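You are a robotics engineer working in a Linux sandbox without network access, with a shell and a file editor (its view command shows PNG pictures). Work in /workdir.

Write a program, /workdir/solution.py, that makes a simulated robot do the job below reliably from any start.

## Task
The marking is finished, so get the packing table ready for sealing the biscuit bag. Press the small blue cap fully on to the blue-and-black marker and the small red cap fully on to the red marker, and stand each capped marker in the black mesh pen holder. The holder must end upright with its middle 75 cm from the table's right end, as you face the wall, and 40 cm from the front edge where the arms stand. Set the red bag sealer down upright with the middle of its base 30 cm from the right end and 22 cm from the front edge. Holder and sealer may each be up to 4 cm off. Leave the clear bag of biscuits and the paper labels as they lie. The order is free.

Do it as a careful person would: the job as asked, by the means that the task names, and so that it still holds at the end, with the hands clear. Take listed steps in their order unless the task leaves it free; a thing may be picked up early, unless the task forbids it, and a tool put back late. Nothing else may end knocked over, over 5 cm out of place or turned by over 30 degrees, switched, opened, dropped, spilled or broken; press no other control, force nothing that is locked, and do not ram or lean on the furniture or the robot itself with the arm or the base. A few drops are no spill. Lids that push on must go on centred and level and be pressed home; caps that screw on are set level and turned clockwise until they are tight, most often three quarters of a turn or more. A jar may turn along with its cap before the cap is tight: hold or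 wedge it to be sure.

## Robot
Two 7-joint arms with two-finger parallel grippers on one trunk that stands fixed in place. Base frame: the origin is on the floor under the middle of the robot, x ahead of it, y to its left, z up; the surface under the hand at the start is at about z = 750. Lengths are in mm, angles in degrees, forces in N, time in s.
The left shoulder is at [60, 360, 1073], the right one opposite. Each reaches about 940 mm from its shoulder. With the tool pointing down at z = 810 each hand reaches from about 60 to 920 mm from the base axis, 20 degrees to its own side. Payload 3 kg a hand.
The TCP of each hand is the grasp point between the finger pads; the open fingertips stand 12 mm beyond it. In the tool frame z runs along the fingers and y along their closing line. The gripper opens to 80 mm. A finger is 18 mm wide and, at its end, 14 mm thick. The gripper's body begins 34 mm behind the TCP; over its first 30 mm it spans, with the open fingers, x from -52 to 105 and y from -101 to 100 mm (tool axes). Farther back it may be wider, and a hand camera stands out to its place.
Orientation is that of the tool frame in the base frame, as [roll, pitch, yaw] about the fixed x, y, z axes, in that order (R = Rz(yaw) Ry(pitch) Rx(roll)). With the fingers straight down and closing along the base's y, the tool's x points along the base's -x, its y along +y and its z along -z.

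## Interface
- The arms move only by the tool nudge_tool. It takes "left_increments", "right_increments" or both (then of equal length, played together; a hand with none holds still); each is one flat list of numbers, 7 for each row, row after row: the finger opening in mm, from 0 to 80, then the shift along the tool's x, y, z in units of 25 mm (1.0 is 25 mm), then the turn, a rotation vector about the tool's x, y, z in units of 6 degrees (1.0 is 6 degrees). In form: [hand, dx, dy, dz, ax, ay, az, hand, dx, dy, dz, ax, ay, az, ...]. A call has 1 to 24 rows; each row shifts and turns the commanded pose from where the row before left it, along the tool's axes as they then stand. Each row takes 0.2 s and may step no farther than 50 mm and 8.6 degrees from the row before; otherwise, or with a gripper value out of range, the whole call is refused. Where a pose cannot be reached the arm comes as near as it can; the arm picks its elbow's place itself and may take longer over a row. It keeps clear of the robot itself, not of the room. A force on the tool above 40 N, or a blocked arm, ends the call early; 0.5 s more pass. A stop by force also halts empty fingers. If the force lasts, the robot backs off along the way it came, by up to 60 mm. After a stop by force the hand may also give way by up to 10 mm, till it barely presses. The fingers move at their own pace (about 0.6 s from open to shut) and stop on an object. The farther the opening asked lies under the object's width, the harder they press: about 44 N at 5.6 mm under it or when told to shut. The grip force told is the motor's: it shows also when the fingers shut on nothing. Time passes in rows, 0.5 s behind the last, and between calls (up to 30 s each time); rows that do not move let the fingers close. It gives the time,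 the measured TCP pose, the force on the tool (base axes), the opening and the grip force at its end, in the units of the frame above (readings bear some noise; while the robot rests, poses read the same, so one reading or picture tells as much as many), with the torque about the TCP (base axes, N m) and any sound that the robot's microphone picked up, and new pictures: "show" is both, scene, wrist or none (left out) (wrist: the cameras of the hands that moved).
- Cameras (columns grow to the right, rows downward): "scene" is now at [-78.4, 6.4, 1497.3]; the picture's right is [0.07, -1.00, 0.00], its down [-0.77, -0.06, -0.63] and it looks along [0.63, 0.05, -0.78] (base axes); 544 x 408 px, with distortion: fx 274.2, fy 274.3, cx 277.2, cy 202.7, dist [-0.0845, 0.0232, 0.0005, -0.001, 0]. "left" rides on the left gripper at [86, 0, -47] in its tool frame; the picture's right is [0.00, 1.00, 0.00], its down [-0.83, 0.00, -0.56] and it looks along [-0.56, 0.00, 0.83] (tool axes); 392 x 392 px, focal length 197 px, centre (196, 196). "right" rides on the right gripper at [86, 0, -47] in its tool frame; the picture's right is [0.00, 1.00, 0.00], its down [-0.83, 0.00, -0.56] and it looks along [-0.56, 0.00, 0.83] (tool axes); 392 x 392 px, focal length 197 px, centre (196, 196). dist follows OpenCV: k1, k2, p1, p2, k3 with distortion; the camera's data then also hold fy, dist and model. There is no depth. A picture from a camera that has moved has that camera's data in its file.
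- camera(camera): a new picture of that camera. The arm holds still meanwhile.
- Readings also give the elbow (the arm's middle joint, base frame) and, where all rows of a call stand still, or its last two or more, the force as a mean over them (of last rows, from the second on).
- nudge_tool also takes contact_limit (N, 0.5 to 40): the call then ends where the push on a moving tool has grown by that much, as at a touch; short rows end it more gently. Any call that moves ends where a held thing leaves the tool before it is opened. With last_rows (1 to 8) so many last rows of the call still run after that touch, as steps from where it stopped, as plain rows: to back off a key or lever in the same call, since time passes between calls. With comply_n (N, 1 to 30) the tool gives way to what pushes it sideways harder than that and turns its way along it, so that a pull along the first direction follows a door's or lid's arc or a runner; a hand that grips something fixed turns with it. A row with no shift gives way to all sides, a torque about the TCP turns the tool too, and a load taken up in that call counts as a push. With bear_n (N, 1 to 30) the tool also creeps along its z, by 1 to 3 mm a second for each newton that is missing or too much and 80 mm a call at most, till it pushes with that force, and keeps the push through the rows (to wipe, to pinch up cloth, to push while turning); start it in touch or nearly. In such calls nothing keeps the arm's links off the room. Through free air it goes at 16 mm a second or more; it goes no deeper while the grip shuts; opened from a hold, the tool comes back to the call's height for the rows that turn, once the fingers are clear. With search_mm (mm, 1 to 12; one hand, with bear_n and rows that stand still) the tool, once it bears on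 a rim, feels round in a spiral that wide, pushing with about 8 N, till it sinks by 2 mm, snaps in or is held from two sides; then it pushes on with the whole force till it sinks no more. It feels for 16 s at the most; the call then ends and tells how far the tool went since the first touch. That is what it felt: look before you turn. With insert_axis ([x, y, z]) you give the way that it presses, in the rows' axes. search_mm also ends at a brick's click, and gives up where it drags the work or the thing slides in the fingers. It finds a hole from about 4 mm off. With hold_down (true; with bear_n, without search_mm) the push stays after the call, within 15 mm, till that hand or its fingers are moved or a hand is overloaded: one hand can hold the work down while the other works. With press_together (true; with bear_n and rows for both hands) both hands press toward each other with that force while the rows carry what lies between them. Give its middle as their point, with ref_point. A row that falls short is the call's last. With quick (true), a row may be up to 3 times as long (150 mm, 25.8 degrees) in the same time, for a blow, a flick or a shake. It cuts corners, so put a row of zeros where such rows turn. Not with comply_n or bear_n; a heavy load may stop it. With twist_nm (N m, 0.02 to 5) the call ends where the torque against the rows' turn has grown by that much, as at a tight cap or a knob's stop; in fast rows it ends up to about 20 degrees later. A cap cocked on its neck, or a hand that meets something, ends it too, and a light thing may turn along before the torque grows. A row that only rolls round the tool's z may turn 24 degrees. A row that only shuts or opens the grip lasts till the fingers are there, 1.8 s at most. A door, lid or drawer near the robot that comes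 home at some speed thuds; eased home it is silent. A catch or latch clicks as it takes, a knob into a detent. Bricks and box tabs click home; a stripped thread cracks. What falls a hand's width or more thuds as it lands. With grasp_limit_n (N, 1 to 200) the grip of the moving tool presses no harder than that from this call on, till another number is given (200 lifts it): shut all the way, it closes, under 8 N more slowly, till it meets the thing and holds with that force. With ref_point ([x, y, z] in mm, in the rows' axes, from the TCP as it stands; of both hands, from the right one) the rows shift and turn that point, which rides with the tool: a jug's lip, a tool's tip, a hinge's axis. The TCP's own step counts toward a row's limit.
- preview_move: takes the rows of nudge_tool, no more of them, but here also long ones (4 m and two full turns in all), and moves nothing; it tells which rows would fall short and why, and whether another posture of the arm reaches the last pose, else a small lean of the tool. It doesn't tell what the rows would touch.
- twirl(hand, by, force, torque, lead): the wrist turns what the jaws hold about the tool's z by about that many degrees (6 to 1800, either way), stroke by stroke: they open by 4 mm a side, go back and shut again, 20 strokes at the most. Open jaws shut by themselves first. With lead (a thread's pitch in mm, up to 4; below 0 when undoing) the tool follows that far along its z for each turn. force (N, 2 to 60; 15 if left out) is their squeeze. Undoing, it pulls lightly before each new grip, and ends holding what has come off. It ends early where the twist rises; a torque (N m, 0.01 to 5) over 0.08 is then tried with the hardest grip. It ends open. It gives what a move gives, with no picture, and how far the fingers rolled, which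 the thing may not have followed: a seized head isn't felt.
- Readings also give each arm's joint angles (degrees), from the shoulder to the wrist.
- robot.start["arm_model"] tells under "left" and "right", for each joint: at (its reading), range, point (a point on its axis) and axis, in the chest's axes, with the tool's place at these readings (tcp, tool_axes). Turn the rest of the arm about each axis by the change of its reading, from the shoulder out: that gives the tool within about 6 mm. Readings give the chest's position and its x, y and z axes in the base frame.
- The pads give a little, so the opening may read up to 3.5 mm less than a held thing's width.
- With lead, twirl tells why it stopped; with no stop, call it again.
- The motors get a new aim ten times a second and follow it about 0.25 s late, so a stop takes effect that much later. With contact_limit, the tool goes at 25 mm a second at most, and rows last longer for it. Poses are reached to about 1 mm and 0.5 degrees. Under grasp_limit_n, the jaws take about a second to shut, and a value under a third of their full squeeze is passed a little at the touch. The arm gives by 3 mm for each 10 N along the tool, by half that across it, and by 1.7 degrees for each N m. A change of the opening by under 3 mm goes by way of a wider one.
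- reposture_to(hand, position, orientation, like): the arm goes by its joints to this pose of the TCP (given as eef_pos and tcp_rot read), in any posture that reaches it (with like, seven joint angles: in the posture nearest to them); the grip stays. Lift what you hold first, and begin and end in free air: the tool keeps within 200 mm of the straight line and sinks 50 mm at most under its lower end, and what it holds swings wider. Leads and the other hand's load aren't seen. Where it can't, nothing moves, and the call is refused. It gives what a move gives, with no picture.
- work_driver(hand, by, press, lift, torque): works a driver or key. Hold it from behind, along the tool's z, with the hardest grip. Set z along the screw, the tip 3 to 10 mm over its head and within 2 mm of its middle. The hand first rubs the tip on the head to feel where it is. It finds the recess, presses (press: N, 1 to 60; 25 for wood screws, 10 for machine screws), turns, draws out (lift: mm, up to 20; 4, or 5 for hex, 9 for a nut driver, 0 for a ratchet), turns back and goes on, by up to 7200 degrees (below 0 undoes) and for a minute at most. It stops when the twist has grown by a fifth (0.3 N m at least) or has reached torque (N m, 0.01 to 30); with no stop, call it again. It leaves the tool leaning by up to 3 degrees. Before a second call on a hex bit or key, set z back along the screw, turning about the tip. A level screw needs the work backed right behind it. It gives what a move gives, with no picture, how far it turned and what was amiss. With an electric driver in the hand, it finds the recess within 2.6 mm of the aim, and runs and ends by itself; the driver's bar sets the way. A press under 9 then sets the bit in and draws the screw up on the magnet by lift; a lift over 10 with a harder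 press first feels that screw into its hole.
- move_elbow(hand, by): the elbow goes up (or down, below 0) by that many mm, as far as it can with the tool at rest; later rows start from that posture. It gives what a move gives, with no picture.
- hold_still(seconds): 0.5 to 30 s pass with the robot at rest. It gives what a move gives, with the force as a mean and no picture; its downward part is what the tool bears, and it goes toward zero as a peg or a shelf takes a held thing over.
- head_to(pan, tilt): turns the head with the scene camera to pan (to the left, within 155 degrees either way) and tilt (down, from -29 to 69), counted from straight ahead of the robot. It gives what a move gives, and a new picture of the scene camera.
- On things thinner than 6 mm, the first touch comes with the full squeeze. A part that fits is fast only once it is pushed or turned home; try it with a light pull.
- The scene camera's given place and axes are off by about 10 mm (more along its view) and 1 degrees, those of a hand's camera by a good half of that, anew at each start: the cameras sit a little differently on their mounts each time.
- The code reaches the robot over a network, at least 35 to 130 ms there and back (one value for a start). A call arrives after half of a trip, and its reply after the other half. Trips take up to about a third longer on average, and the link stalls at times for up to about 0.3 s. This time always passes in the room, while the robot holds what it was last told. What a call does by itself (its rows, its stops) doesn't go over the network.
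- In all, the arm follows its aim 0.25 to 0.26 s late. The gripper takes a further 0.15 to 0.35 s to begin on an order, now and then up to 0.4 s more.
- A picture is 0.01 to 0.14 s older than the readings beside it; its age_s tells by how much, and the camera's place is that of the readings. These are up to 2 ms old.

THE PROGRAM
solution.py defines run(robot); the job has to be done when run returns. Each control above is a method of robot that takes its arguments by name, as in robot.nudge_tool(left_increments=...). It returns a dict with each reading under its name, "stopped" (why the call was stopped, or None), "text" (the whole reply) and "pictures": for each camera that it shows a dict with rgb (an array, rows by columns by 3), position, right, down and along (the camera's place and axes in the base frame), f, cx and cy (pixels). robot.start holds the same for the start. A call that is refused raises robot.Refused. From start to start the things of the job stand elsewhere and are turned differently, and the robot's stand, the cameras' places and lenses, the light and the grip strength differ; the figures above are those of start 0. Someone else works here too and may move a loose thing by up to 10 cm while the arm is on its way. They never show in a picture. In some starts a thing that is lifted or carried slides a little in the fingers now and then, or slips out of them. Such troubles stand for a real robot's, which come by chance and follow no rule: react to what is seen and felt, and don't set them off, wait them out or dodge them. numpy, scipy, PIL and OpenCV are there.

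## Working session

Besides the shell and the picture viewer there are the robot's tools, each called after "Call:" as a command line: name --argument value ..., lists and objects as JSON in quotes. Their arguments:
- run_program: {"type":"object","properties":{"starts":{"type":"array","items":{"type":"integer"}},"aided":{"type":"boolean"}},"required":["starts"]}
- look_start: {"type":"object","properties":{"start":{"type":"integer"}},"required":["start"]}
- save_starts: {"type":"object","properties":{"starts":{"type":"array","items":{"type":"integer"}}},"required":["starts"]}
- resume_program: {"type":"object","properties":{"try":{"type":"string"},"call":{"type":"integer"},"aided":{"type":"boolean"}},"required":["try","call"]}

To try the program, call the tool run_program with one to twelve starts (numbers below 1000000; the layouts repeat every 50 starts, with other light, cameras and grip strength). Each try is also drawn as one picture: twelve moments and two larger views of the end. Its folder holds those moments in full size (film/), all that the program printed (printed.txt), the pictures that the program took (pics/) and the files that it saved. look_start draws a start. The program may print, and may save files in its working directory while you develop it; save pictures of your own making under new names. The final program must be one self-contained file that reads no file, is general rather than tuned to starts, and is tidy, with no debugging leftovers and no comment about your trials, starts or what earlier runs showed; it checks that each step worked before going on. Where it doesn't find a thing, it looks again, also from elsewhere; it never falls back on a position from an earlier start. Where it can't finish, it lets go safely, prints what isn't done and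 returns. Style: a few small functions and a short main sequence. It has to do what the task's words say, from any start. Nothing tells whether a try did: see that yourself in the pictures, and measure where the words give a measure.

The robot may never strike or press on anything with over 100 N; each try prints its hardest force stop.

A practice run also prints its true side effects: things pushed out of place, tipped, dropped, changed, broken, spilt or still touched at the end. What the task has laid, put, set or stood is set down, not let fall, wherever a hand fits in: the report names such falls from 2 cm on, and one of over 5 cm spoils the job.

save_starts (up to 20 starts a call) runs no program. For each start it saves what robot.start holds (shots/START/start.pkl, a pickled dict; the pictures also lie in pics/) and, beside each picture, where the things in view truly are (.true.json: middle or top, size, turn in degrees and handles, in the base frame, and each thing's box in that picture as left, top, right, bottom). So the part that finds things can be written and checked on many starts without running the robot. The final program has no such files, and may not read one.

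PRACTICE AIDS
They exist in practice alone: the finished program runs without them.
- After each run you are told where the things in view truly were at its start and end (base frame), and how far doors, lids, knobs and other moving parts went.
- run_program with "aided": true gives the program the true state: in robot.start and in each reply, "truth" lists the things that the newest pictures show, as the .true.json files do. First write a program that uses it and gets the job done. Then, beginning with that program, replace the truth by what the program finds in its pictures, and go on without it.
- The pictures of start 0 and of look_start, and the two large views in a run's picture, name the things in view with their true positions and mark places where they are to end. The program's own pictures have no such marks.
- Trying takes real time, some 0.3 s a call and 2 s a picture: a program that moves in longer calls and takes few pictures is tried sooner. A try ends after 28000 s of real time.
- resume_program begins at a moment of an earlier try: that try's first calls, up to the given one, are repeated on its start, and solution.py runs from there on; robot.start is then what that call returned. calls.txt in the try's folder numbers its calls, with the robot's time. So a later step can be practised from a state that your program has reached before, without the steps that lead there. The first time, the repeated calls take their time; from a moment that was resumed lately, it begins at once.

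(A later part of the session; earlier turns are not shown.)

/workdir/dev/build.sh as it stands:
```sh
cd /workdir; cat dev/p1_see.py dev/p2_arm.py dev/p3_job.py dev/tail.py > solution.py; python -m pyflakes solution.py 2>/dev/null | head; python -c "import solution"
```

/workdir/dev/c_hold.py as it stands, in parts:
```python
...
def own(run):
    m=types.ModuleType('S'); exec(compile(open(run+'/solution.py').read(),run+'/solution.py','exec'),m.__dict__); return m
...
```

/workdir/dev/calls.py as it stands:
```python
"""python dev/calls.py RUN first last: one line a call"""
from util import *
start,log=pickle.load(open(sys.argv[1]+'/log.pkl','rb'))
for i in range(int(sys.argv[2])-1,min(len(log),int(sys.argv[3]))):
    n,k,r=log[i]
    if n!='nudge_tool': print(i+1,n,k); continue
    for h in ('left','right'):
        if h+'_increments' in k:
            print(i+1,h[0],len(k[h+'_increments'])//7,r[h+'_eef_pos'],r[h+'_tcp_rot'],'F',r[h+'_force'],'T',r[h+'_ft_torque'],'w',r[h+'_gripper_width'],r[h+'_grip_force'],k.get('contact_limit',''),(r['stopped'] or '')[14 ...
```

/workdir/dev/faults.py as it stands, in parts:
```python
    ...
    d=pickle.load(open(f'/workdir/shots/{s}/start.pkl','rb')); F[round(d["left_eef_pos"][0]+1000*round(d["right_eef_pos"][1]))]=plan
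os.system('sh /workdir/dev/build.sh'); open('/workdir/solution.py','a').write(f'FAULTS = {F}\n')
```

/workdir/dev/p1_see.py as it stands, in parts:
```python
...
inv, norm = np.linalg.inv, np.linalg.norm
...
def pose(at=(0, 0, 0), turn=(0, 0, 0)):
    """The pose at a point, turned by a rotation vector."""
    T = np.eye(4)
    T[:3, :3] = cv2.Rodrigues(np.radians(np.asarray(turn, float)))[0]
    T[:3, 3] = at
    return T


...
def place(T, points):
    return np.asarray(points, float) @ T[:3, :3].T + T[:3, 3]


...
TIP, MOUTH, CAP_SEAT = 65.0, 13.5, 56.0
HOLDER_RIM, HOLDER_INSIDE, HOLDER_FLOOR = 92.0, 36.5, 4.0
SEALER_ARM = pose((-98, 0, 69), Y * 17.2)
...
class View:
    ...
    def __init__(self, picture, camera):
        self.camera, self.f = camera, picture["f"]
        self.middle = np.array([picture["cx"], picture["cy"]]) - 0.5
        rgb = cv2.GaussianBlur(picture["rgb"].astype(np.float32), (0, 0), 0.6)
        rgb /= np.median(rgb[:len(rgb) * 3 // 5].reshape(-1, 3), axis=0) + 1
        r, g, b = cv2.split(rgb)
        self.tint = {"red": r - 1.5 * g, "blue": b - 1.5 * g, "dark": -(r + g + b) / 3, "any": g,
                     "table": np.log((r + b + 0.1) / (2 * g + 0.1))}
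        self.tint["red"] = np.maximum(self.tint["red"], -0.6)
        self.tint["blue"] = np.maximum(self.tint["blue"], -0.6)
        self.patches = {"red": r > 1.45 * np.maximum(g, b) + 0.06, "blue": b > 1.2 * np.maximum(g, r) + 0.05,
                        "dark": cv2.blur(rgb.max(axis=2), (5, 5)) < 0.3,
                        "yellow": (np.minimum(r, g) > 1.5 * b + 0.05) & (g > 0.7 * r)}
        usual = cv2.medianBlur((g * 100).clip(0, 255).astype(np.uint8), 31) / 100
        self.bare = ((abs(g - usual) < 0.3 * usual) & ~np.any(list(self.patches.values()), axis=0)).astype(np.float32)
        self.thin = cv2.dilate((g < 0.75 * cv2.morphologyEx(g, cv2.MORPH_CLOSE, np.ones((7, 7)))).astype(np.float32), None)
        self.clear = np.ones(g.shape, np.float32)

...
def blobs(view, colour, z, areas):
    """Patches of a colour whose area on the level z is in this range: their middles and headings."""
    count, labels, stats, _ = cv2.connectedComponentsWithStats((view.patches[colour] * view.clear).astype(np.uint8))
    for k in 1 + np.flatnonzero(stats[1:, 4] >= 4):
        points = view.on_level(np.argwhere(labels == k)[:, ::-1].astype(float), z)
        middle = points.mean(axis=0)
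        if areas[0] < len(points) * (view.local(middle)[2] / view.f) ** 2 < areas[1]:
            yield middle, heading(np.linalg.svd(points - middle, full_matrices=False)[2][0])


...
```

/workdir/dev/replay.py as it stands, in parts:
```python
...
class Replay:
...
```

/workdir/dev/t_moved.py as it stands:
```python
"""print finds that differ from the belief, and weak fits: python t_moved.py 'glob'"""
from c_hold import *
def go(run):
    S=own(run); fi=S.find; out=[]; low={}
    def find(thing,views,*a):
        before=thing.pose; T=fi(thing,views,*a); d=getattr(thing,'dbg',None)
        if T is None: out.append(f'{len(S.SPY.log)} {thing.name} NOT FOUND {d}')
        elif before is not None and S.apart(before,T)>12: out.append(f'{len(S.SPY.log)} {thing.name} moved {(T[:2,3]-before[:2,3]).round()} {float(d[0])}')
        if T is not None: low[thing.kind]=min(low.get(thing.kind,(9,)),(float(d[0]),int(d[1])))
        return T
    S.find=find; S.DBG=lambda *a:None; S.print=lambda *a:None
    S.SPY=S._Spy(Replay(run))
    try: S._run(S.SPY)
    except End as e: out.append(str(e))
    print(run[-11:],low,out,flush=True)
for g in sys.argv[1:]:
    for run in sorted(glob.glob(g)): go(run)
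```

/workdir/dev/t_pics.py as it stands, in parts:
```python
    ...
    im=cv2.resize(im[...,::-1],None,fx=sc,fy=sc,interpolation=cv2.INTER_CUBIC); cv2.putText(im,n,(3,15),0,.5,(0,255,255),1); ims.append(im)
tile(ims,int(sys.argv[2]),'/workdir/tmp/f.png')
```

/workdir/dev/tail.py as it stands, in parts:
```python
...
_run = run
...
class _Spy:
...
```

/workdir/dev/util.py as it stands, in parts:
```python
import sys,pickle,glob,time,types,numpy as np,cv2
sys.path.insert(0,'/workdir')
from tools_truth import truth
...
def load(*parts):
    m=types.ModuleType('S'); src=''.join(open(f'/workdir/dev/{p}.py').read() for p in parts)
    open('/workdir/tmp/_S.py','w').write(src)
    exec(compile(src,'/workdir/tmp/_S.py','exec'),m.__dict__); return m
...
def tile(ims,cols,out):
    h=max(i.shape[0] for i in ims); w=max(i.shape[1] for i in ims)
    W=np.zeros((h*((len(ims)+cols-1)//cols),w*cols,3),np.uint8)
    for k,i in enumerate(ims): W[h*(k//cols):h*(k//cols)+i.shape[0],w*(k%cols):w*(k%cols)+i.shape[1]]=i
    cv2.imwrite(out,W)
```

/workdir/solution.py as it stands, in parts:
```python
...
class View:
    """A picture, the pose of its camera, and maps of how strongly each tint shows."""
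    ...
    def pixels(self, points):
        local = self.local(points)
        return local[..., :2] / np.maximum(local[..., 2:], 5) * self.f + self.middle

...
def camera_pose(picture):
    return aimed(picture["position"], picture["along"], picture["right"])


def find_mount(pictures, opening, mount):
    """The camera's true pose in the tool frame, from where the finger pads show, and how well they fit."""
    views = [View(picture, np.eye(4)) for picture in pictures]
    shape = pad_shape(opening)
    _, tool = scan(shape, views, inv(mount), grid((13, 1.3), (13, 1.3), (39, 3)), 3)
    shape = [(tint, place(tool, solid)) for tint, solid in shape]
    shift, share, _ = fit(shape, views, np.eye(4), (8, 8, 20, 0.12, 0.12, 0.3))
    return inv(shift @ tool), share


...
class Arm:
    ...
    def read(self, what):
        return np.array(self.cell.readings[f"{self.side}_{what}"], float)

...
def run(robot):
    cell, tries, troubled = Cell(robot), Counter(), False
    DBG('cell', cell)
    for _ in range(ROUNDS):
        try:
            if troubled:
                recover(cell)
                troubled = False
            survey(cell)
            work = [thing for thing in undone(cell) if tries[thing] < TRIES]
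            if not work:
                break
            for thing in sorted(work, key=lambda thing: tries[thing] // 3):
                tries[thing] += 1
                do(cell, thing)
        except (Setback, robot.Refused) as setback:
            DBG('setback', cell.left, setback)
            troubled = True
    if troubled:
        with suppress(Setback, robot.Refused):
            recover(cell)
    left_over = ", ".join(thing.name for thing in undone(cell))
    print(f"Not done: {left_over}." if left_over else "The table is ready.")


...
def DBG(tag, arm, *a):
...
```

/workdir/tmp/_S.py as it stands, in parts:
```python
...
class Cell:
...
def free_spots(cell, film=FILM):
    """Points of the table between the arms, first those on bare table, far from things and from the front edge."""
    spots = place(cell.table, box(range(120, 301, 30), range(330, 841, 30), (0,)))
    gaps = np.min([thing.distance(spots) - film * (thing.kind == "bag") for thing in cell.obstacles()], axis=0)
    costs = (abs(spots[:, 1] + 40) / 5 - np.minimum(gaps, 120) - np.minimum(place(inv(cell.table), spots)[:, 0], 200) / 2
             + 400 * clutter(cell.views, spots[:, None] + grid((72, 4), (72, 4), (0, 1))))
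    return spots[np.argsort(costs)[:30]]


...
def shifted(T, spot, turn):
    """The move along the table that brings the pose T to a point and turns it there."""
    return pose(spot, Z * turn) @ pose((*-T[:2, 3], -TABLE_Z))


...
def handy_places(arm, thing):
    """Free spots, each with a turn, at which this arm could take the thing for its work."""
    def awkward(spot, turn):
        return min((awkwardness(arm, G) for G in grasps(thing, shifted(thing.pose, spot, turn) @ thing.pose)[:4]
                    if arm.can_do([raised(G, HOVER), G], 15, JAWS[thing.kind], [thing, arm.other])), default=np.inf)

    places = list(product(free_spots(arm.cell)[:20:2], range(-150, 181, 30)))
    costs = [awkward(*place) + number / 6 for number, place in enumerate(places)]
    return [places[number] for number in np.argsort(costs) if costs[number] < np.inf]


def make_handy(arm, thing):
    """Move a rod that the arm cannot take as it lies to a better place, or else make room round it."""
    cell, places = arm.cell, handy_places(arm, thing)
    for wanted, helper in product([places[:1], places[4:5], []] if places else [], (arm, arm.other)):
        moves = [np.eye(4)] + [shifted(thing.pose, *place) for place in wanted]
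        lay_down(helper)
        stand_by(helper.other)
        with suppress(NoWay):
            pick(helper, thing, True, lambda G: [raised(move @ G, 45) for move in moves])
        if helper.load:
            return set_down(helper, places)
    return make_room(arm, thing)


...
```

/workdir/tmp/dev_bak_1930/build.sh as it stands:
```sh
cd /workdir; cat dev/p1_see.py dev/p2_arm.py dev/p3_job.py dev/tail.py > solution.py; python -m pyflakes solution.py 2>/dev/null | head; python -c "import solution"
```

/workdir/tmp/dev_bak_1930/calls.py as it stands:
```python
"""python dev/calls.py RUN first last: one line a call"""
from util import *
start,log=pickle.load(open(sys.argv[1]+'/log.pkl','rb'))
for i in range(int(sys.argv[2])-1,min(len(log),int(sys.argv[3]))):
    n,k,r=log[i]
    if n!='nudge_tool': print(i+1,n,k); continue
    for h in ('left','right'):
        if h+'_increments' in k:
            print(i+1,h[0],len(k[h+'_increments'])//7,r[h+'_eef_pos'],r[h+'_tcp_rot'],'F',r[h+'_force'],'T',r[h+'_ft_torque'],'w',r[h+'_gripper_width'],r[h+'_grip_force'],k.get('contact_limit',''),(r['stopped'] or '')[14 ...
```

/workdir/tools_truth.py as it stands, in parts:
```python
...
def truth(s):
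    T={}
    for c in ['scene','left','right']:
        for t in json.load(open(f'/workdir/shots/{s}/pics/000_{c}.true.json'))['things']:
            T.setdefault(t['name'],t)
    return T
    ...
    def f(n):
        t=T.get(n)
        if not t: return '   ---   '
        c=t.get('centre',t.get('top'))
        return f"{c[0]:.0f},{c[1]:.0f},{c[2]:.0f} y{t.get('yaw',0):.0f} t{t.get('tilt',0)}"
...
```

```bash
cd /workdir/dev; export OMP_NUM_THREADS=1 OPENBLAS_NUM_THREADS=1; python - <<'E'
from util import *
import sys
sys.path.insert(0,'/workdir')
import solution as S
start,log=pickle.load(open('../runs/031_start88/log.pkl','rb'))
cams=[(i+1,k['camera'],r) for i,(n,k,r) in enumerate(log) if n=='camera']
print([(i,c) for i,c,_ in cams])
ims=[]
for i,c,r in [cams[0],cams[2],cams[-4],cams[-2]]:
    p=r['pictures'][c]
    v=S.View(p,S.camera_pose(p))
    xs=np.arange(680,400,-0.7); ys=np.arange(60,-220,-0.7)
    pts=np.stack(np.broadcast_arrays(xs[:,None],ys[None,:],758.0),-1)
    px=v.pixels(pts).astype(np.float32)
    im=cv2.remap(p['rgb'],px,None,cv2.INTER_CUBIC).astype(float); im=(im/np.median(im)*140).clip(0,255).astype(np.uint8)[...,::-1].copy()
    cv2.putText(im,f'{i} {c}',(3,15),0,.5,(0,255,255),1); ims.append(im)
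tile(ims,2,'/workdir/tmp/f.png')
E
python calls.py ../runs/031_start88 152 170
```

```text
[(2, 'right'), (4, 'right'), (6, 'left'), (8, 'left'), (11, 'left'), (24, 'left'), (27, 'right'), (44, 'right'), (46, 'right'), (48, 'left'), (50, 'left'), (54, 'right'), (63, 'left'), (74, 'left'), (76, 'left'), (77, 'right'), (91, 'right'), (92, 'left'), (98, 'right'), (99, 'left'), (102, 'right'), (112, 'left'), (125, 'left'), (127, 'left'), (128, 'right'), (141, 'right'), (142, 'left'), (147, 'right'), (148, 'left'), (151, 'right'), (167, 'right'), (169, 'right'), (171, 'right'), (173, 'left'), (175, 'left')]
152 r 1 [716.1, -300.2, 1037.0] [-179.7, 0.0, 123.2] F [-0.2, 0.1, 0.0] T [-0.02, 0.01, 0.0] w 71.8 0.0  
153 r 1 [714.8, -301.2, 1031.8] [179.5, -0.1, 123.2] F [-0.5, -0.9, -0.1] T [-0.03, 0.0, -0.01] w 71.8 0.1  
154 r 1 [714.9, -302.5, 1032.7] [-179.7, 0.0, 123.2] F [0.1, -1.1, 0.2] T [0.0, 0.01, -0.04] w 71.8 0.0  
155 r 1 [713.9, -302.7, 1033.7] [-179.8, 0.0, 123.2] F [0.0, -0.6, -0.8] T [0.0, 0.0, 0.01] w 71.8 0.0  
156 r 18 [713.3, -300.8, 1006.0] [179.9, 0.3, 123.2] F [-1.1, -0.5, -0.1] T [-0.02, 0.0, 0.02] w 71.8 0.0 3 
157 r 4 [714.8, -301.2, 1004.6] [180.0, -0.5, 123.2] F [0.5, -0.5, -0.3] T [0.01, 0.03, -0.02] w 71.8 0.1 3 
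158 r 5 [715.1, -301.1, 1004.8] [-179.9, -0.4, 123.2] F [-1.7, -1.4, -0.1] T [-0.06, 0.08, -0.03] w 37.0 37.9  
159 r 3 [714.2, -300.4, 1027.2] [179.9, -0.5, 123.2] F [0.0, 0.0, -10.3] T [0.33, 0.2, 0.02] w 37.0 38.4  
160 r 9 [716.5, -301.7, 1113.3] [-180.0, 0.1, 123.2] F [0.2, -0.1, -9.9] T [0.35, 0.19, 0.04] w 37.0 38.1  
161 r 9 [502.4, -340.7, 1116.0] [-179.7, -0.6, 122.9] F [0.5, 0.3, -10.1] T [0.31, 0.16, 0.06] w 37.0 37.9 5 
162 r 24 [504.7, -340.3, 1020.9] [-179.8, -0.6, 123.3] F [-0.6, 0.2, -9.2] T [0.25, 0.16, 0.03] w 37.0 38.2 6 
163 r 1 [505.6, -340.3, 1016.2] [180.0, -0.5, 123.4] F [-0.1, -1.0, -9.4] T [0.27, 0.21, 0.04] w 37.0 38.4 6 
164 r 19 [505.0, -339.4, 1006.9] [180.0, -0.4, 123.4] F [-0.5, 0.2, -8.2] T [0.22, 0.18, 0.03] w 37.0 37.5 6  10 (right hand): the force on the tool change
165 r 5 [505.2, -340.5, 1006.4] [180.0, -0.4, 123.4] F [0.3, -0.4, 0.1] T [0.04, 0.0, -0.02] w 66.9 0.0  
166 r 4 [504.8, -339.1, 1076.1] [180.0, -0.4, 123.4] F [-0.4, -0.1, -0.3] T [-0.01, 0.01, -0.03] w 66.9 0.1  
167 camera {'camera': 'right'}
168 r 12 [470.3, -431.9, 1109.1] [179.8, -30.1, 179.9] F [0.8, 0.6, -0.1] T [-0.02, 0.01, 0.03] w 79.6 0.0  
169 camera {'camera': 'right'}
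170 r 7 [616.1, -271.1, 1130.7] [-179.8, -12.2, 179.9] F [0.9, 0.9, 0.2] T [-0.01, 0.01, 0.01] w 79.6 0.1  
```

View /workdir/tmp/f.png

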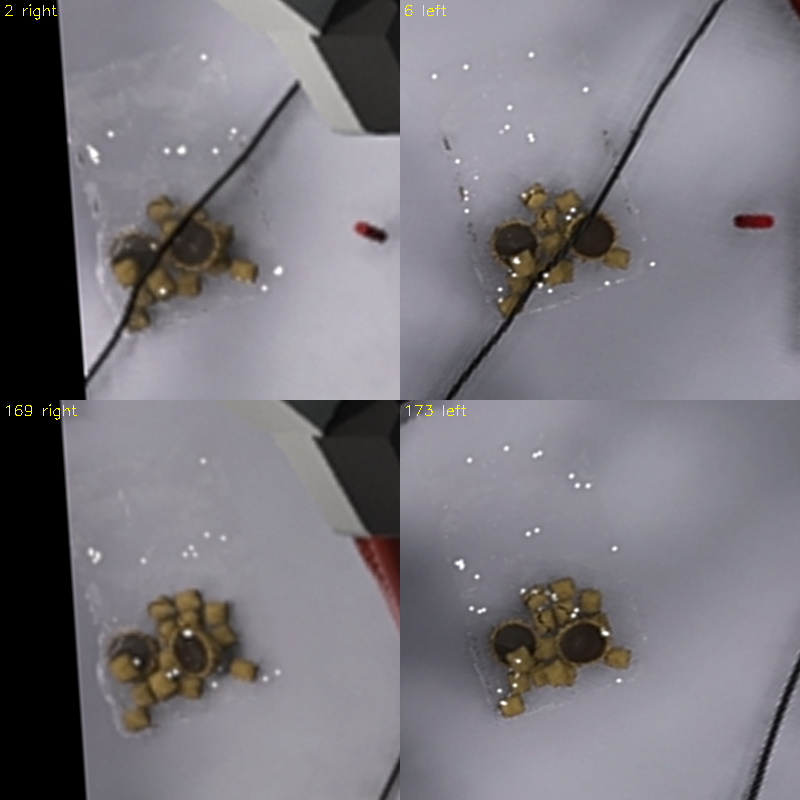

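```bash
cd /workdir; cp solution.py tmp/solution_dev_0115.py; cat > dev/final.py <<'E'
"""Build the clean solution.py from the three parts."""
import re
src = "".join(open(f"/workdir/dev/{p}.py").read() for p in ("p1_see", "p2_arm", "p3_job"))
lines = [l for l in src.splitlines() if not re.match(r"\s*(DBG\(|[a-z_]+\.dbg = |before = right\.hold, left\.hold$)", l)]
src = "\n".join(lines).rstrip() + "\n"
src = src.replace(" as setback:", ":")
open("/workdir/solution.py", "w").write(src)
E
python dev/final.py; grep -n -i "dbg\|debug\|truth\|pickle\|open(" solution.py; python -m pyflakes solution.py; python -c "import solution"; awk 'length>120{print FILENAME": "FNR": "length}' solution.py; wc solution.py; grep -n "#" solution.py | grep -v -- "----"
```

```text
solution.py: 189: 123
solution.py: 859: 121
 1298  7657 60315 solution.py
18:GOALS = {"holder": (400.0, 750.0), "sealer": (220.0, 300.0)}  # from the front edge, from the right end
105:# A marker's z points to its tip and a cap's z out of its mouth; holder and sealer stand on z = 0.
167:# The share of a thing's silhouette, and the number of its points, that must lie on edges for it to count as found.
432:        return T @ END_FOR_END  # a lying cap's ends look alike, so it keeps the way round that it was thought to have
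533:    # -- where it can go
647:    # -- moving
691:    # -- looking
717:# Places, yaws and pitches from which each hand looks over the table: first, and then if something is missing.
723:FILM = 60.0  # the bag's clear film hardly shows; it is given this much room round the biscuits
963:        arm.move(raised(arm.pose, 2))  # it lies higher there, and the film must not be pinched
1031:    swing = thing.pose[:3, 0] * (10 if thing.kind == "sealer" else 0)  # the sealer swings back as it hangs
1100:# Sideways shifts with which the cap is offered, in the marker's frame; both are measured anew at each (0, 0).
python3.13: No module named pyflakes
```

```bash
cd /workdir; cat > dev/lint.py <<'E'
import ast, re, sys, builtins
src = open("/workdir/solution.py").read(); tree = ast.parse(src)
loads = {n.id for n in ast.walk(tree) if isinstance(n, ast.Name) and isinstance(n.ctx, ast.Load)}
attrs = {n.attr for n in ast.walk(tree) if isinstance(n, ast.Attribute) and isinstance(n.ctx, ast.Load)}
top = set()
for n in tree.body:
    if isinstance(n, (ast.Import, ast.ImportFrom)): top |= {(a.asname or a.name) for a in n.names}
    elif isinstance(n, (ast.FunctionDef, ast.ClassDef)): top.add(n.name)
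    elif isinstance(n, ast.Assign): top |= {m.id for t in n.targets for m in ast.walk(t) if isinstance(m, ast.Name)}
print("unused top:", sorted(top - loads))
print("unused methods:", [f.name for c in tree.body if isinstance(c, ast.ClassDef) for f in c.body if isinstance(f, ast.FunctionDef) and f.name not in attrs and f.name != "__init__"])
print("attrs never read:", sorted({n.attr for n in ast.walk(tree) if isinstance(n, ast.Attribute) and isinstance(n.ctx, ast.Store)} - attrs))
funcs = [f for f in tree.body if isinstance(f, ast.FunctionDef)] + [f for c in tree.body if isinstance(c, ast.ClassDef) for f in c.body if isinstance(f, ast.FunctionDef)]
for f in funcs:
    st = {n.id for n in ast.walk(f) if isinstance(n, ast.Name) and isinstance(n.ctx, ast.Store)} | {a.arg for a in ast.walk(f) if isinstance(a, ast.arg)} | {g.name for g in ast.walk(f) if isinstance(g, ast.FunctionDef) and g is not f}
    ld = {n.id for n in ast.walk(f) if isinstance(n, ast.Name) and isinstance(n.ctx, ast.Load)}
    if st - ld - {"_", "self"}: print("unused in", f.name, st - ld - {"_", "self"})
    if ld - st - top - set(dir(builtins)): print("undefined in", f.name, ld - st - top - set(dir(builtins)))
    if st & top: print("shadows in", f.name, st & top)
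print("longest:", sorted(((f.end_lineno - f.lineno + 1, f.name) for f in funcs), reverse=True)[:8], len(funcs))
print("long lines:", [i + 1 for i, l in enumerate(src.splitlines()) if len(l) > 120])
E
python dev/lint.py; cd dev; export OMP_NUM_THREADS=1 OPENBLAS_NUM_THREADS=1; timeout 550 python t_moved.py '../runs/031_*'
```

```text
unused top: ['HOLDER_INSIDE', 'run']
unused methods: []
attrs never read: []
unused in blobs {'count'}
unused in pick {'G'}
shadows in handy_places {'place'}
unused in make_handy {'cell'}
shadows in make_handy {'place'}
longest: [(27, 'pick'), (25, 'fit'), (23, 'stand_marker'), (23, 'outline'), (22, 'grasps'), (21, 'run'), (21, 'find'), (19, 'press_cap_on')] 126
long lines: [189, 859]
031_start80 {'sealer': (0.76, 187), 'holder': (0.9, 152), 'marker': (0.63, 128), 'cap': (0.79, 46)} ['139 sealer moved [ 2. 11.] 0.92']
031_start81 {'sealer': (0.83, 170), 'holder': (0.94, 63), 'marker': (0.69, 94), 'cap': (0.88, 42)} []
031_start82 {'sealer': (0.7, 155), 'holder': (0.95, 155), 'marker': (0.68, 139), 'cap': (0.92, 36)} ['133 sealer moved [15. -3.] 0.91']
031_start83 {'sealer': (0.79, 167), 'holder': (0.91, 64), 'marker': (0.76, 176), 'cap': (0.95, 53)} []
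031_start84 {'sealer': (0.83, 157), 'holder': (0.94, 131), 'marker': (0.66, 133), 'cap': (0.79, 31)} ['141 blue marker NOT FOUND (0, 0, 0)']
031_start85 {'sealer': (0.88, 206), 'holder': (0.91, 64), 'marker': (0.64, 127), 'cap': (0.98, 56)} []
031_start86 {'sealer': (0.83, 149), 'holder': (0.95, 62), 'marker': (0.7, 129), 'cap': (1.0, 26)} []
031_start87 {'sealer': (0.61, 39), 'holder': (0.91, 58), 'marker': (0.8, 111), 'cap': (0.9, 37)} []
031_start88 {'sealer': (0.85, 221), 'holder': (0.96, 134), 'marker': (0.74, 151), 'cap': (0.95, 38)} ['50 blue marker moved [-5. 29.] 0.87', '175 blue marker NOT FOUND (np.float64(0.25), np.int64(34), 1)']
031_start89 {'sealer': (0.82, 190), 'holder': (0.84, 152), 'marker': (0.5, 109), 'cap': (0.68, 27)} []
```

```bash
cd /workdir; cp -r dev tmp/dev_bak_0130; cat dev/ed.py; python - <<'E'
def sub(path, a, b):
    s = open(path).read(); assert s.count(a) == 1, (path, a, s.count(a)); open(path, "w").write(s.replace(a, b))
p1, p2, p3 = (f"/workdir/dev/{p}.py" for p in ("p1_see", "p2_arm", "p3_job"))
sub(p1, "HOLDER_RIM, HOLDER_INSIDE, HOLDER_FLOOR = 92.0, 36.5, 4.0", "HOLDER_RIM, HOLDER_FLOOR = 92.0, 4.0")
sub(p1, "    count, labels, stats, _ = cv2", "    _, labels, stats, _ = cv2")
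sub(p1, """        self.thin = cv2.dilate((g < 0.75 * cv2.morphologyEx(g, cv2.MORPH_CLOSE, np.ones((7, 7)))).astype(np.float32), None)
""", """        without_lines = cv2.morphologyEx(g, cv2.MORPH_CLOSE, np.ones((7, 7)))
        self.thin = cv2.dilate((g < 0.75 * without_lines).astype(np.float32), None)
""")
sub(p1, """        self.tint = {"red": r - 1.5 * g, "blue": b - 1.5 * g, "dark": -(r + g + b) / 3, "any": g,
                     "table": np.log((r + b + 0.1) / (2 * g + 0.1))}
        self.tint["red"] = np.maximum(self.tint["red"], -0.6)
        self.tint["blue"] = np.maximum(self.tint["blue"], -0.6)
""", """        self.tint = {"red": np.maximum(r - 1.5 * g, -0.6), "blue": np.maximum(b - 1.5 * g, -0.6),
                     "dark": -(r + g + b) / 3, "any": g, "table": np.log((r + b + 0.1) / (2 * g + 0.1))}
""")
sub(p3, """    costs = (abs(spots[:, 1] + 40) / 5 - np.minimum(gaps, 120) - np.minimum(place(inv(cell.table), spots)[:, 0], 200) / 2
""", """    depths = place(inv(cell.table), spots)[:, 0]
    costs = (abs(spots[:, 1] + 40) / 5 - np.minimum(gaps, 120) - np.minimum(depths, 200) / 2
""")
sub(p3, "    costs = [awkward(*place) + number / 6 for number, place in enumerate(places)]", "    costs = [awkward(spot, turn) + number / 6 for number, (spot, turn) in enumerate(places)]")
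sub(p3, "    cell, places = arm.cell, handy_places(arm, thing)", "    places = handy_places(arm, thing)")
sub(p3, "[shifted(thing.pose, *place) for place in wanted]", "[shifted(thing.pose, spot, turn) for spot, turn in wanted]")
E
grep -n "HOLDER_INSIDE" dev/*.py; python dev/final.py; python dev/lint.py; sh dev/build.sh; cd dev; cat replay.py; cat kin.py | head -70
```

```text
class Ed:
    def __init__(e,f): e.f=f; e.s=open('/workdir/dev/'+f).read()
    def rep(e,a,b):
        assert e.s.count(a)==1,(e.s.count(a),a)
        e.s=e.s.replace(a,b); return e
    def between(e,a,b,new):
        i=e.s.index(a); j=e.s.index(b,i) if b else len(e.s); e.s=e.s[:i]+new+e.s[j:]; return e
    def save(e): open('/workdir/dev/'+e.f,'w').write(e.s)
unused top: ['run']
unused methods: []
attrs never read: []
unused in pick {'G'}
longest: [(27, 'pick'), (25, 'fit'), (23, 'stand_marker'), (23, 'outline'), (22, 'grasps'), (21, 'run'), (21, 'find'), (19, 'press_cap_on')] 126
long lines: []
from util import *
class End(BaseException): pass
class Replay:
    class Refused(Exception): pass
    def __init__(s,run):
        s.start,s.log=pickle.load(open(run+'/log.pkl','rb')); s.n=0
    def __getattr__(s,name):
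        def call(**kw):
            if s.n>=len(s.log): raise End(f'log ends; next {name}')
            n,k,r=s.log[s.n]; s.n+=1
            if n!=name or set(k)!=set(kw): raise End(f'diverged at {s.n}: {n} {list(k)} vs {name} {list(kw)}')
            return r
        return call
def replay(run,patch=None):
    S=load('p1_see','p2_arm','p3_job','tail')
    if patch: patch(S)
    S.SPY=S._Spy(Replay(run))
    try: S._run(S.SPY)
    except End as e: print(e)
    return S
if __name__=='__main__': replay(sys.argv[1])
"""kinematic dry run of the planner: python kin.py first last [shift seed lying]"""
from util import *
from scipy.spatial.transform import Rotation as Rot
import traceback
S=load('p1_see','p2_arm','p3_job')
class Fake:
    class Refused(Exception): pass
    def __init__(f,s,W):
        f.start=pickle.load(open(f'/workdir/shots/{s}/start.pkl','rb')); f.r=dict(f.start); f.r['text']='heard: snap'; f.rows=0; f.W=W
    def nudge_tool(f,**kw):
        f.r=dict(f.r); f.r['stopped']=None
        for arm in (f.cell.left,f.cell.right):
            rows=kw.get(arm.side+'_increments')
            if not rows: continue
            T=arm.pose; q=arm.read('joint angles')
            for row in np.reshape(rows,(-1,7)):
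                assert S.norm(row[1:4])*25<=50.01 and S.norm(row[4:])*6<=8.6,row
                T=T@S.pose(row[1:4]*25,row[4:]*6); q2=arm.solve(T,q); f.rows+=1
                if q2 is None: f.bad.append((arm.side,T[:3,3].round(),q.round(),traceback.extract_stack()[-5].name)); q2=q
                q=q2
            h=arm.side
            f.r[h+'_eef_pos']=T[:3,3]; f.r[h+'_tcp_rot']=Rot.from_matrix(T[:3,:3]).as_euler('xyz',True); f.r[h+'_joint angles']=q
            w=row[0]
            if w==0:
                near=[t for t in f.cell.things.values() if t.pose is not None and t.name in S.WORK]
                w=arm.load.width if arm.load else min(near,key=lambda t:t.distance(T[None,:3,3])[0]).width
            f.r[h+'_gripper_width']=w; f.r[h+'_force']=[0,0,-9]
        return f.r
    def reposture_to(f,hand,position,orientation,like):
        f.r=dict(f.r); arm=getattr(f.cell,hand); T=S.hand_down(position); q=np.array(like)
        q=arm.trace(S.glide(arm.chain(q)[0],T),q)[-1]
        f.r[hand+'_eef_pos']=position; f.r[hand+'_tcp_rot']=orientation; f.r[hand+'_joint angles']=q; return f.r
    def camera(f,camera): return {'pictures':{camera:None}}
def world(s,rng,shift,lying=0):
    T=truth(s); c=np.array(T['packing table']['top'])-[340,670,0]
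    W={'table':S.pose(c),'bag':S.pose(c+[194,618,0])}
    for n in ('sealer','holder'):
        t=T[NAMES[n]]; W[n]=S.pose((*t['centre'][:2],750),S.Z*t['yaw'])
    W['red marker']=S.lying(c+[185,420,0],0); W['blue marker']=S.lying(c+[55,750,0],180)
    W['red cap']=S.aimed(c+[220,470,13.5],-S.Z,S.X); W['blue cap']=S.aimed(c+[250,770,13.5],-S.Z,S.X)
    note=''; capped=set()
    if shift:
        th=S.known_things()
        for n in W:
            if n in th: th[n].pose=W[n]
        n=rng.choice(S.WORK[2:] if lying else S.WORK)
        if lying and 'marker' in n and rng.random()<.6: capped.add(n)
        while True:
            a=rng.uniform(0,6.3); d=np.array([np.cos(a),np.sin(a),0])*rng.uniform(.5,1)*shift
            P=S.pose(W[n][:3,3]+d,S.Z*rng.uniform(-30,30))@S.pose(-W[n][:3,3])@W[n]
            if lying: P=S.lying(P[:3,3],rng.uniform(0,360))
            pts=S.place(P,th[n].filling)
            if P[0,3]-c[0]>40 and all(th[m].distance(pts).min()>15 for m in W if m not in (n,'table')): break
        W[n]=P; note=f'{n} {(P[:2,3]-c[:2]).round()} {S.heading(P[:2,2]):.0f} {capped or ""}'
    return W,note,capped
def dry(s,shift=0,seed=0,lying=0):
    W,note,capped=world(s,np.random.default_rng(s+100*seed),shift,lying)
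    f=Fake(s,W); f.bad=[]; notes=[]
    def dbg(tag,arm,*a):
        if tag=='cell': f.cell=arm
        if tag=='setback': notes.append(f"SB {a[0]} "+'>'.join(x.name for x in traceback.extract_tb(a[0].__traceback__)[1:]))
    S.DBG=dbg
    S.find=lambda th,*a:S.on_table(th,th.pose) if th.pose is not None else W[th.name]
    S.find_table=lambda v:W['table']; S.find_biscuits=lambda *a:W['bag']
    S.Arm.view=lambda *a:types.SimpleNamespace(relative_to=lambda T:None); S.Arm.calibrate=lambda *a:None
    S.find_hold=lambda shape,views,hold,*a:hold; S.cord_crosses=lambda *a:s in (16,38)
    S.touch_down=lambda arm,goal,force:(arm.move(goal),0)[1]
    S.shows_in_holder=lambda cell,m,v,needed=2:m.in_holder is not None
    S.shows_colour=lambda v,c,p:float(f'{c} marker' in capped)
    S.clutter=lambda v,p:np.zeros(p.shape[:-2])
```

```bash
cd /workdir/dev; cat c_hold.py | head -30; cat util.py | head -40
```

```text
"""collect find_hold inputs from logged runs: python c_hold.py 'glob' out.pkl"""
from replay import *
def own(run):
    m=types.ModuleType('S'); exec(compile(open(run+'/solution.py').read(),run+'/solution.py','exec'),m.__dict__); return m
def collect(run):
    S=own(run); out=[]; fh=S.find_hold; V0=S.View.__init__
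    def init(s,picture,camera): V0(s,picture,camera); s.pic={k:picture[k] for k in ('rgb','f','cx','cy')}
    S.View.__init__=init
    def find_hold(shape,views,hold,*a):
        out.append(dict(run=run[-11:],n=len(S.SPY.log),views=[(v.pic,v.camera,v.clear.astype(np.uint8)) for v in views],hold=hold)); r=fh(shape,views,hold,*a); find_hold.dbg=(); return r
    def dbg(tag,arm,*a):
        if tag=='hold':
            t=S.SPY.truth.get(NAMES[arm.load.name])
            out[-1].update(name=arm.load.name,capped=arm.load.capped,true=S.place(S.inv(arm.pose),t['centre']),got=arm.hold,tool=arm.pose,t=t)
    S.find_hold=find_hold; S.DBG=dbg; S.print=lambda *a:None
    S.SPY=S._Spy(Replay(run))
    try: S._run(S.SPY)
    except End as e: print(e)
    return out
if __name__=='__main__':
    D=[d for run in sorted(glob.glob(sys.argv[1])) for d in collect(run)]
    pickle.dump(D,open(sys.argv[2],'wb')); print(len(D))
import sys,pickle,glob,time,types,numpy as np,cv2
sys.path.insert(0,'/workdir')
from tools_truth import truth
np.set_printoptions(precision=1,suppress=True,linewidth=170)
def load(*parts):
    m=types.ModuleType('S'); src=''.join(open(f'/workdir/dev/{p}.py').read() for p in parts)
    open('/workdir/tmp/_S.py','w').write(src)
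    exec(compile(src,'/workdir/tmp/_S.py','exec'),m.__dict__); return m
NAMES={'sealer':'bag sealer','holder':'mesh pen holder','blue marker':'blue marker pen','red marker':'red marker pen','blue cap':'blue marker cap','red cap':'red marker cap'}
def draw(S,view,pic,items,sc=2):
    im=cv2.resize((255*(pic['rgb']/255.)**.7).astype(np.uint8)[...,::-1],None,fx=sc,fy=sc,interpolation=cv2.INTER_CUBIC)
    for shape,T in items:
        for tint,pts,nr in S.outline(view,shape,T):
            for p in view.pixels(S.place(T,pts)): cv2.circle(im,tuple(int(v) for v in (p+.5)*sc),1,(0,255,0),-1)
    return im
def tile(ims,cols,out):
    h=max(i.shape[0] for i in ims); w=max(i.shape[1] for i in ims)
    W=np.zeros((h*((len(ims)+cols-1)//cols),w*cols,3),np.uint8)
    for k,i in enumerate(ims): W[h*(k//cols):h*(k//cols)+i.shape[0],w*(k%cols):w*(k%cols)+i.shape[1]]=i
    cv2.imwrite(out,W)
```

```bash
cd /workdir/dev; cat > t_first.py <<'E'
"""first-survey finds against the layout's true start: python t_first.py 'glob' (layouts 0-39 only)"""
from c_hold import *
class Done(BaseException): pass
def go(run):
    s=int(run.split('start')[-1])%50
    S=own(run); T=truth(s); c=np.array(T['packing table']['top'])-[340,670,0]
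    W={n:np.array(T[NAMES[n]]['centre'][:2]) for n in ('sealer','holder')}
    for n,p in (('red marker',(185,420)),('blue marker',(55,750)),('red cap',(220,470)),('blue cap',(250,770))): W[n]=c[:2]+p
    def do(cell,thing):
        e={n:round(float(S.norm(cell.things[n].pose[:2,3]-W[n]))) for n in W}
        print(run[-9:],'table',round(float(S.norm(cell.table[:2,3]-c[:2]))),list(e.values()),flush=True); raise Done
    S.do=do; S.DBG=lambda *a:None; S.SPY=S._Spy(Replay(run))
    try: S._run(S.SPY)
    except Done: pass
for g in sys.argv[1:]:
    for run in sorted(glob.glob(g)): go(run)
E
export OMP_NUM_THREADS=1 OPENBLAS_NUM_THREADS=1; (timeout 550 python t_first.py '../runs/028_*' '../runs/029_*' > ../tmp/a.txt 2>&1 &  timeout 550 python t_first.py '../runs/030_*' '../runs/031_*' > ../tmp/b.txt 2>&1; wait); paste ../tmp/a.txt ../tmp/b.txt
```

```text
8_start50 table 1 [3, 4, 4, 1, 1, 2]	0_start70 table 1 [0, 3, 2, 0, 2, 2]
8_start51 table 4 [1, 2, 1, 1, 1, 2]	0_start71 table 5 [4, 1, 2, 2, 2, 1]
8_start52 table 7 [2, 1, 5, 1, 1, 1]	0_start72 table 2 [1, 2, 2, 4, 2, 3]
8_start53 table 4 [2, 1, 1, 2, 1, 2]	0_start73 table 7 [3, 3, 2, 3, 3, 2]
8_start54 table 2 [0, 1, 1, 1, 1, 1]	0_start74 table 9 [3, 1, 2, 3, 4, 2]
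8_start55 table 5 [5, 5, 4, 6, 7, 5]	0_start75 table 1 [3, 1, 1, 1, 1, 1]
8_start56 table 7 [4, 1, 3, 3, 4, 2]	0_start76 table 6 [4, 2, 3, 3, 3, 3]
8_start57 table 4 [2, 1, 2, 1, 1, 1]	0_start77 table 5 [4, 4, 2, 2, 3, 4]
8_start58 table 1 [3, 6, 1, 1, 5, 3]	0_start78 table 1 [1, 0, 2, 2, 2, 0]
8_start59 table 7 [1, 1, 2, 1, 5, 1]	0_start79 table 1 [1, 2, 1, 3, 5, 2]
9_start60 table 5 [1, 1, 0, 1, 1, 1]	1_start80 table 5 [2, 3, 2, 2, 5, 3]
9_start61 table 7 [6, 2, 3, 2, 2, 2]	1_start81 table 4 [4, 1, 1, 3, 2, 2]
9_start62 table 7 [1, 5, 2, 2, 3, 3]	1_start82 table 1 [3, 6, 5, 2, 2, 4]
9_start63 table 2 [3, 4, 3, 1, 3, 3]	1_start83 table 5 [2, 5, 2, 2, 4, 4]
9_start64 table 7 [8, 2, 0, 3, 3, 3]	1_start84 table 4 [4, 4, 1, 2, 1, 2]
9_start65 table 5 [1, 3, 2, 1, 3, 2]	1_start85 table 5 [2, 2, 1, 1, 2, 1]
9_start66 table 4 [2, 1, 1, 4, 2, 1]	1_start86 table 4 [4, 2, 4, 1, 2, 3]
9_start67 table 4 [2, 2, 3, 1, 1, 2]	1_start87 table 1 [2, 5, 0, 2, 5, 3]
9_start68 table 6 [2, 2, 2, 3, 3, 2]	1_start88 table 3 [2, 4, 1, 1, 1, 2]
9_start69 table 2 [1, 3, 2, 1, 1, 2]	1_start89 table 10 [6, 4, 0, 2, 4, 5]
```

```bash
cd /workdir; sh dev/build.sh; wc -l solution.py; tail -2 solution.py; diff tmp/solution_dev_0115.py solution.py; ls runs | tail -3
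```

```text
1444 solution.py

FAULTS = {}
107c107
< HOLDER_RIM, HOLDER_INSIDE, HOLDER_FLOOR = 92.0, 36.5, 4.0
---
> HOLDER_RIM, HOLDER_FLOOR = 92.0, 4.0
180,183c180,181
<         self.tint = {"red": r - 1.5 * g, "blue": b - 1.5 * g, "dark": -(r + g + b) / 3, "any": g,
<                      "table": np.log((r + b + 0.1) / (2 * g + 0.1))}
<         self.tint["red"] = np.maximum(self.tint["red"], -0.6)
<         self.tint["blue"] = np.maximum(self.tint["blue"], -0.6)
---
>         self.tint = {"red": np.maximum(r - 1.5 * g, -0.6), "blue": np.maximum(b - 1.5 * g, -0.6),
>                      "dark": -(r + g + b) / 3, "any": g, "table": np.log((r + b + 0.1) / (2 * g + 0.1))}
189c187,188
<         self.thin = cv2.dilate((g < 0.75 * cv2.morphologyEx(g, cv2.MORPH_CLOSE, np.ones((7, 7)))).astype(np.float32), None)
---
>         without_lines = cv2.morphologyEx(g, cv2.MORPH_CLOSE, np.ones((7, 7)))
>         self.thin = cv2.dilate((g < 0.75 * without_lines).astype(np.float32), None)
359c358
<     count, labels, stats, _ = cv2.connectedComponentsWithStats((view.patches[colour] * view.clear).astype(np.uint8))
---
>     _, labels, stats, _ = cv2.connectedComponentsWithStats((view.patches[colour] * view.clear).astype(np.uint8))
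863c862,863
<     costs = (abs(spots[:, 1] + 40) / 5 - np.minimum(gaps, 120) - np.minimum(place(inv(cell.table), spots)[:, 0], 200) / 2
---
>     depths = place(inv(cell.table), spots)[:, 0]
>     costs = (abs(spots[:, 1] + 40) / 5 - np.minimum(gaps, 120) - np.minimum(depths, 200) / 2
1054c1054
<     costs = [awkward(*place) + number / 6 for number, place in enumerate(places)]
---
>     costs = [awkward(spot, turn) + number / 6 for number, (spot, turn) in enumerate(places)]
1060c1060
<     cell, places = arm.cell, handy_places(arm, thing)
---
>     places = handy_places(arm, thing)
1062c1062
<         moves = [np.eye(4)] + [shifted(thing.pose, *place) for place in wanted]
---
>         moves = [np.eye(4)] + [shifted(thing.pose, spot, turn) for spot, turn in wanted]
1444d1443
< FAULTS = {}
031_start87
031_start88
031_start89
```

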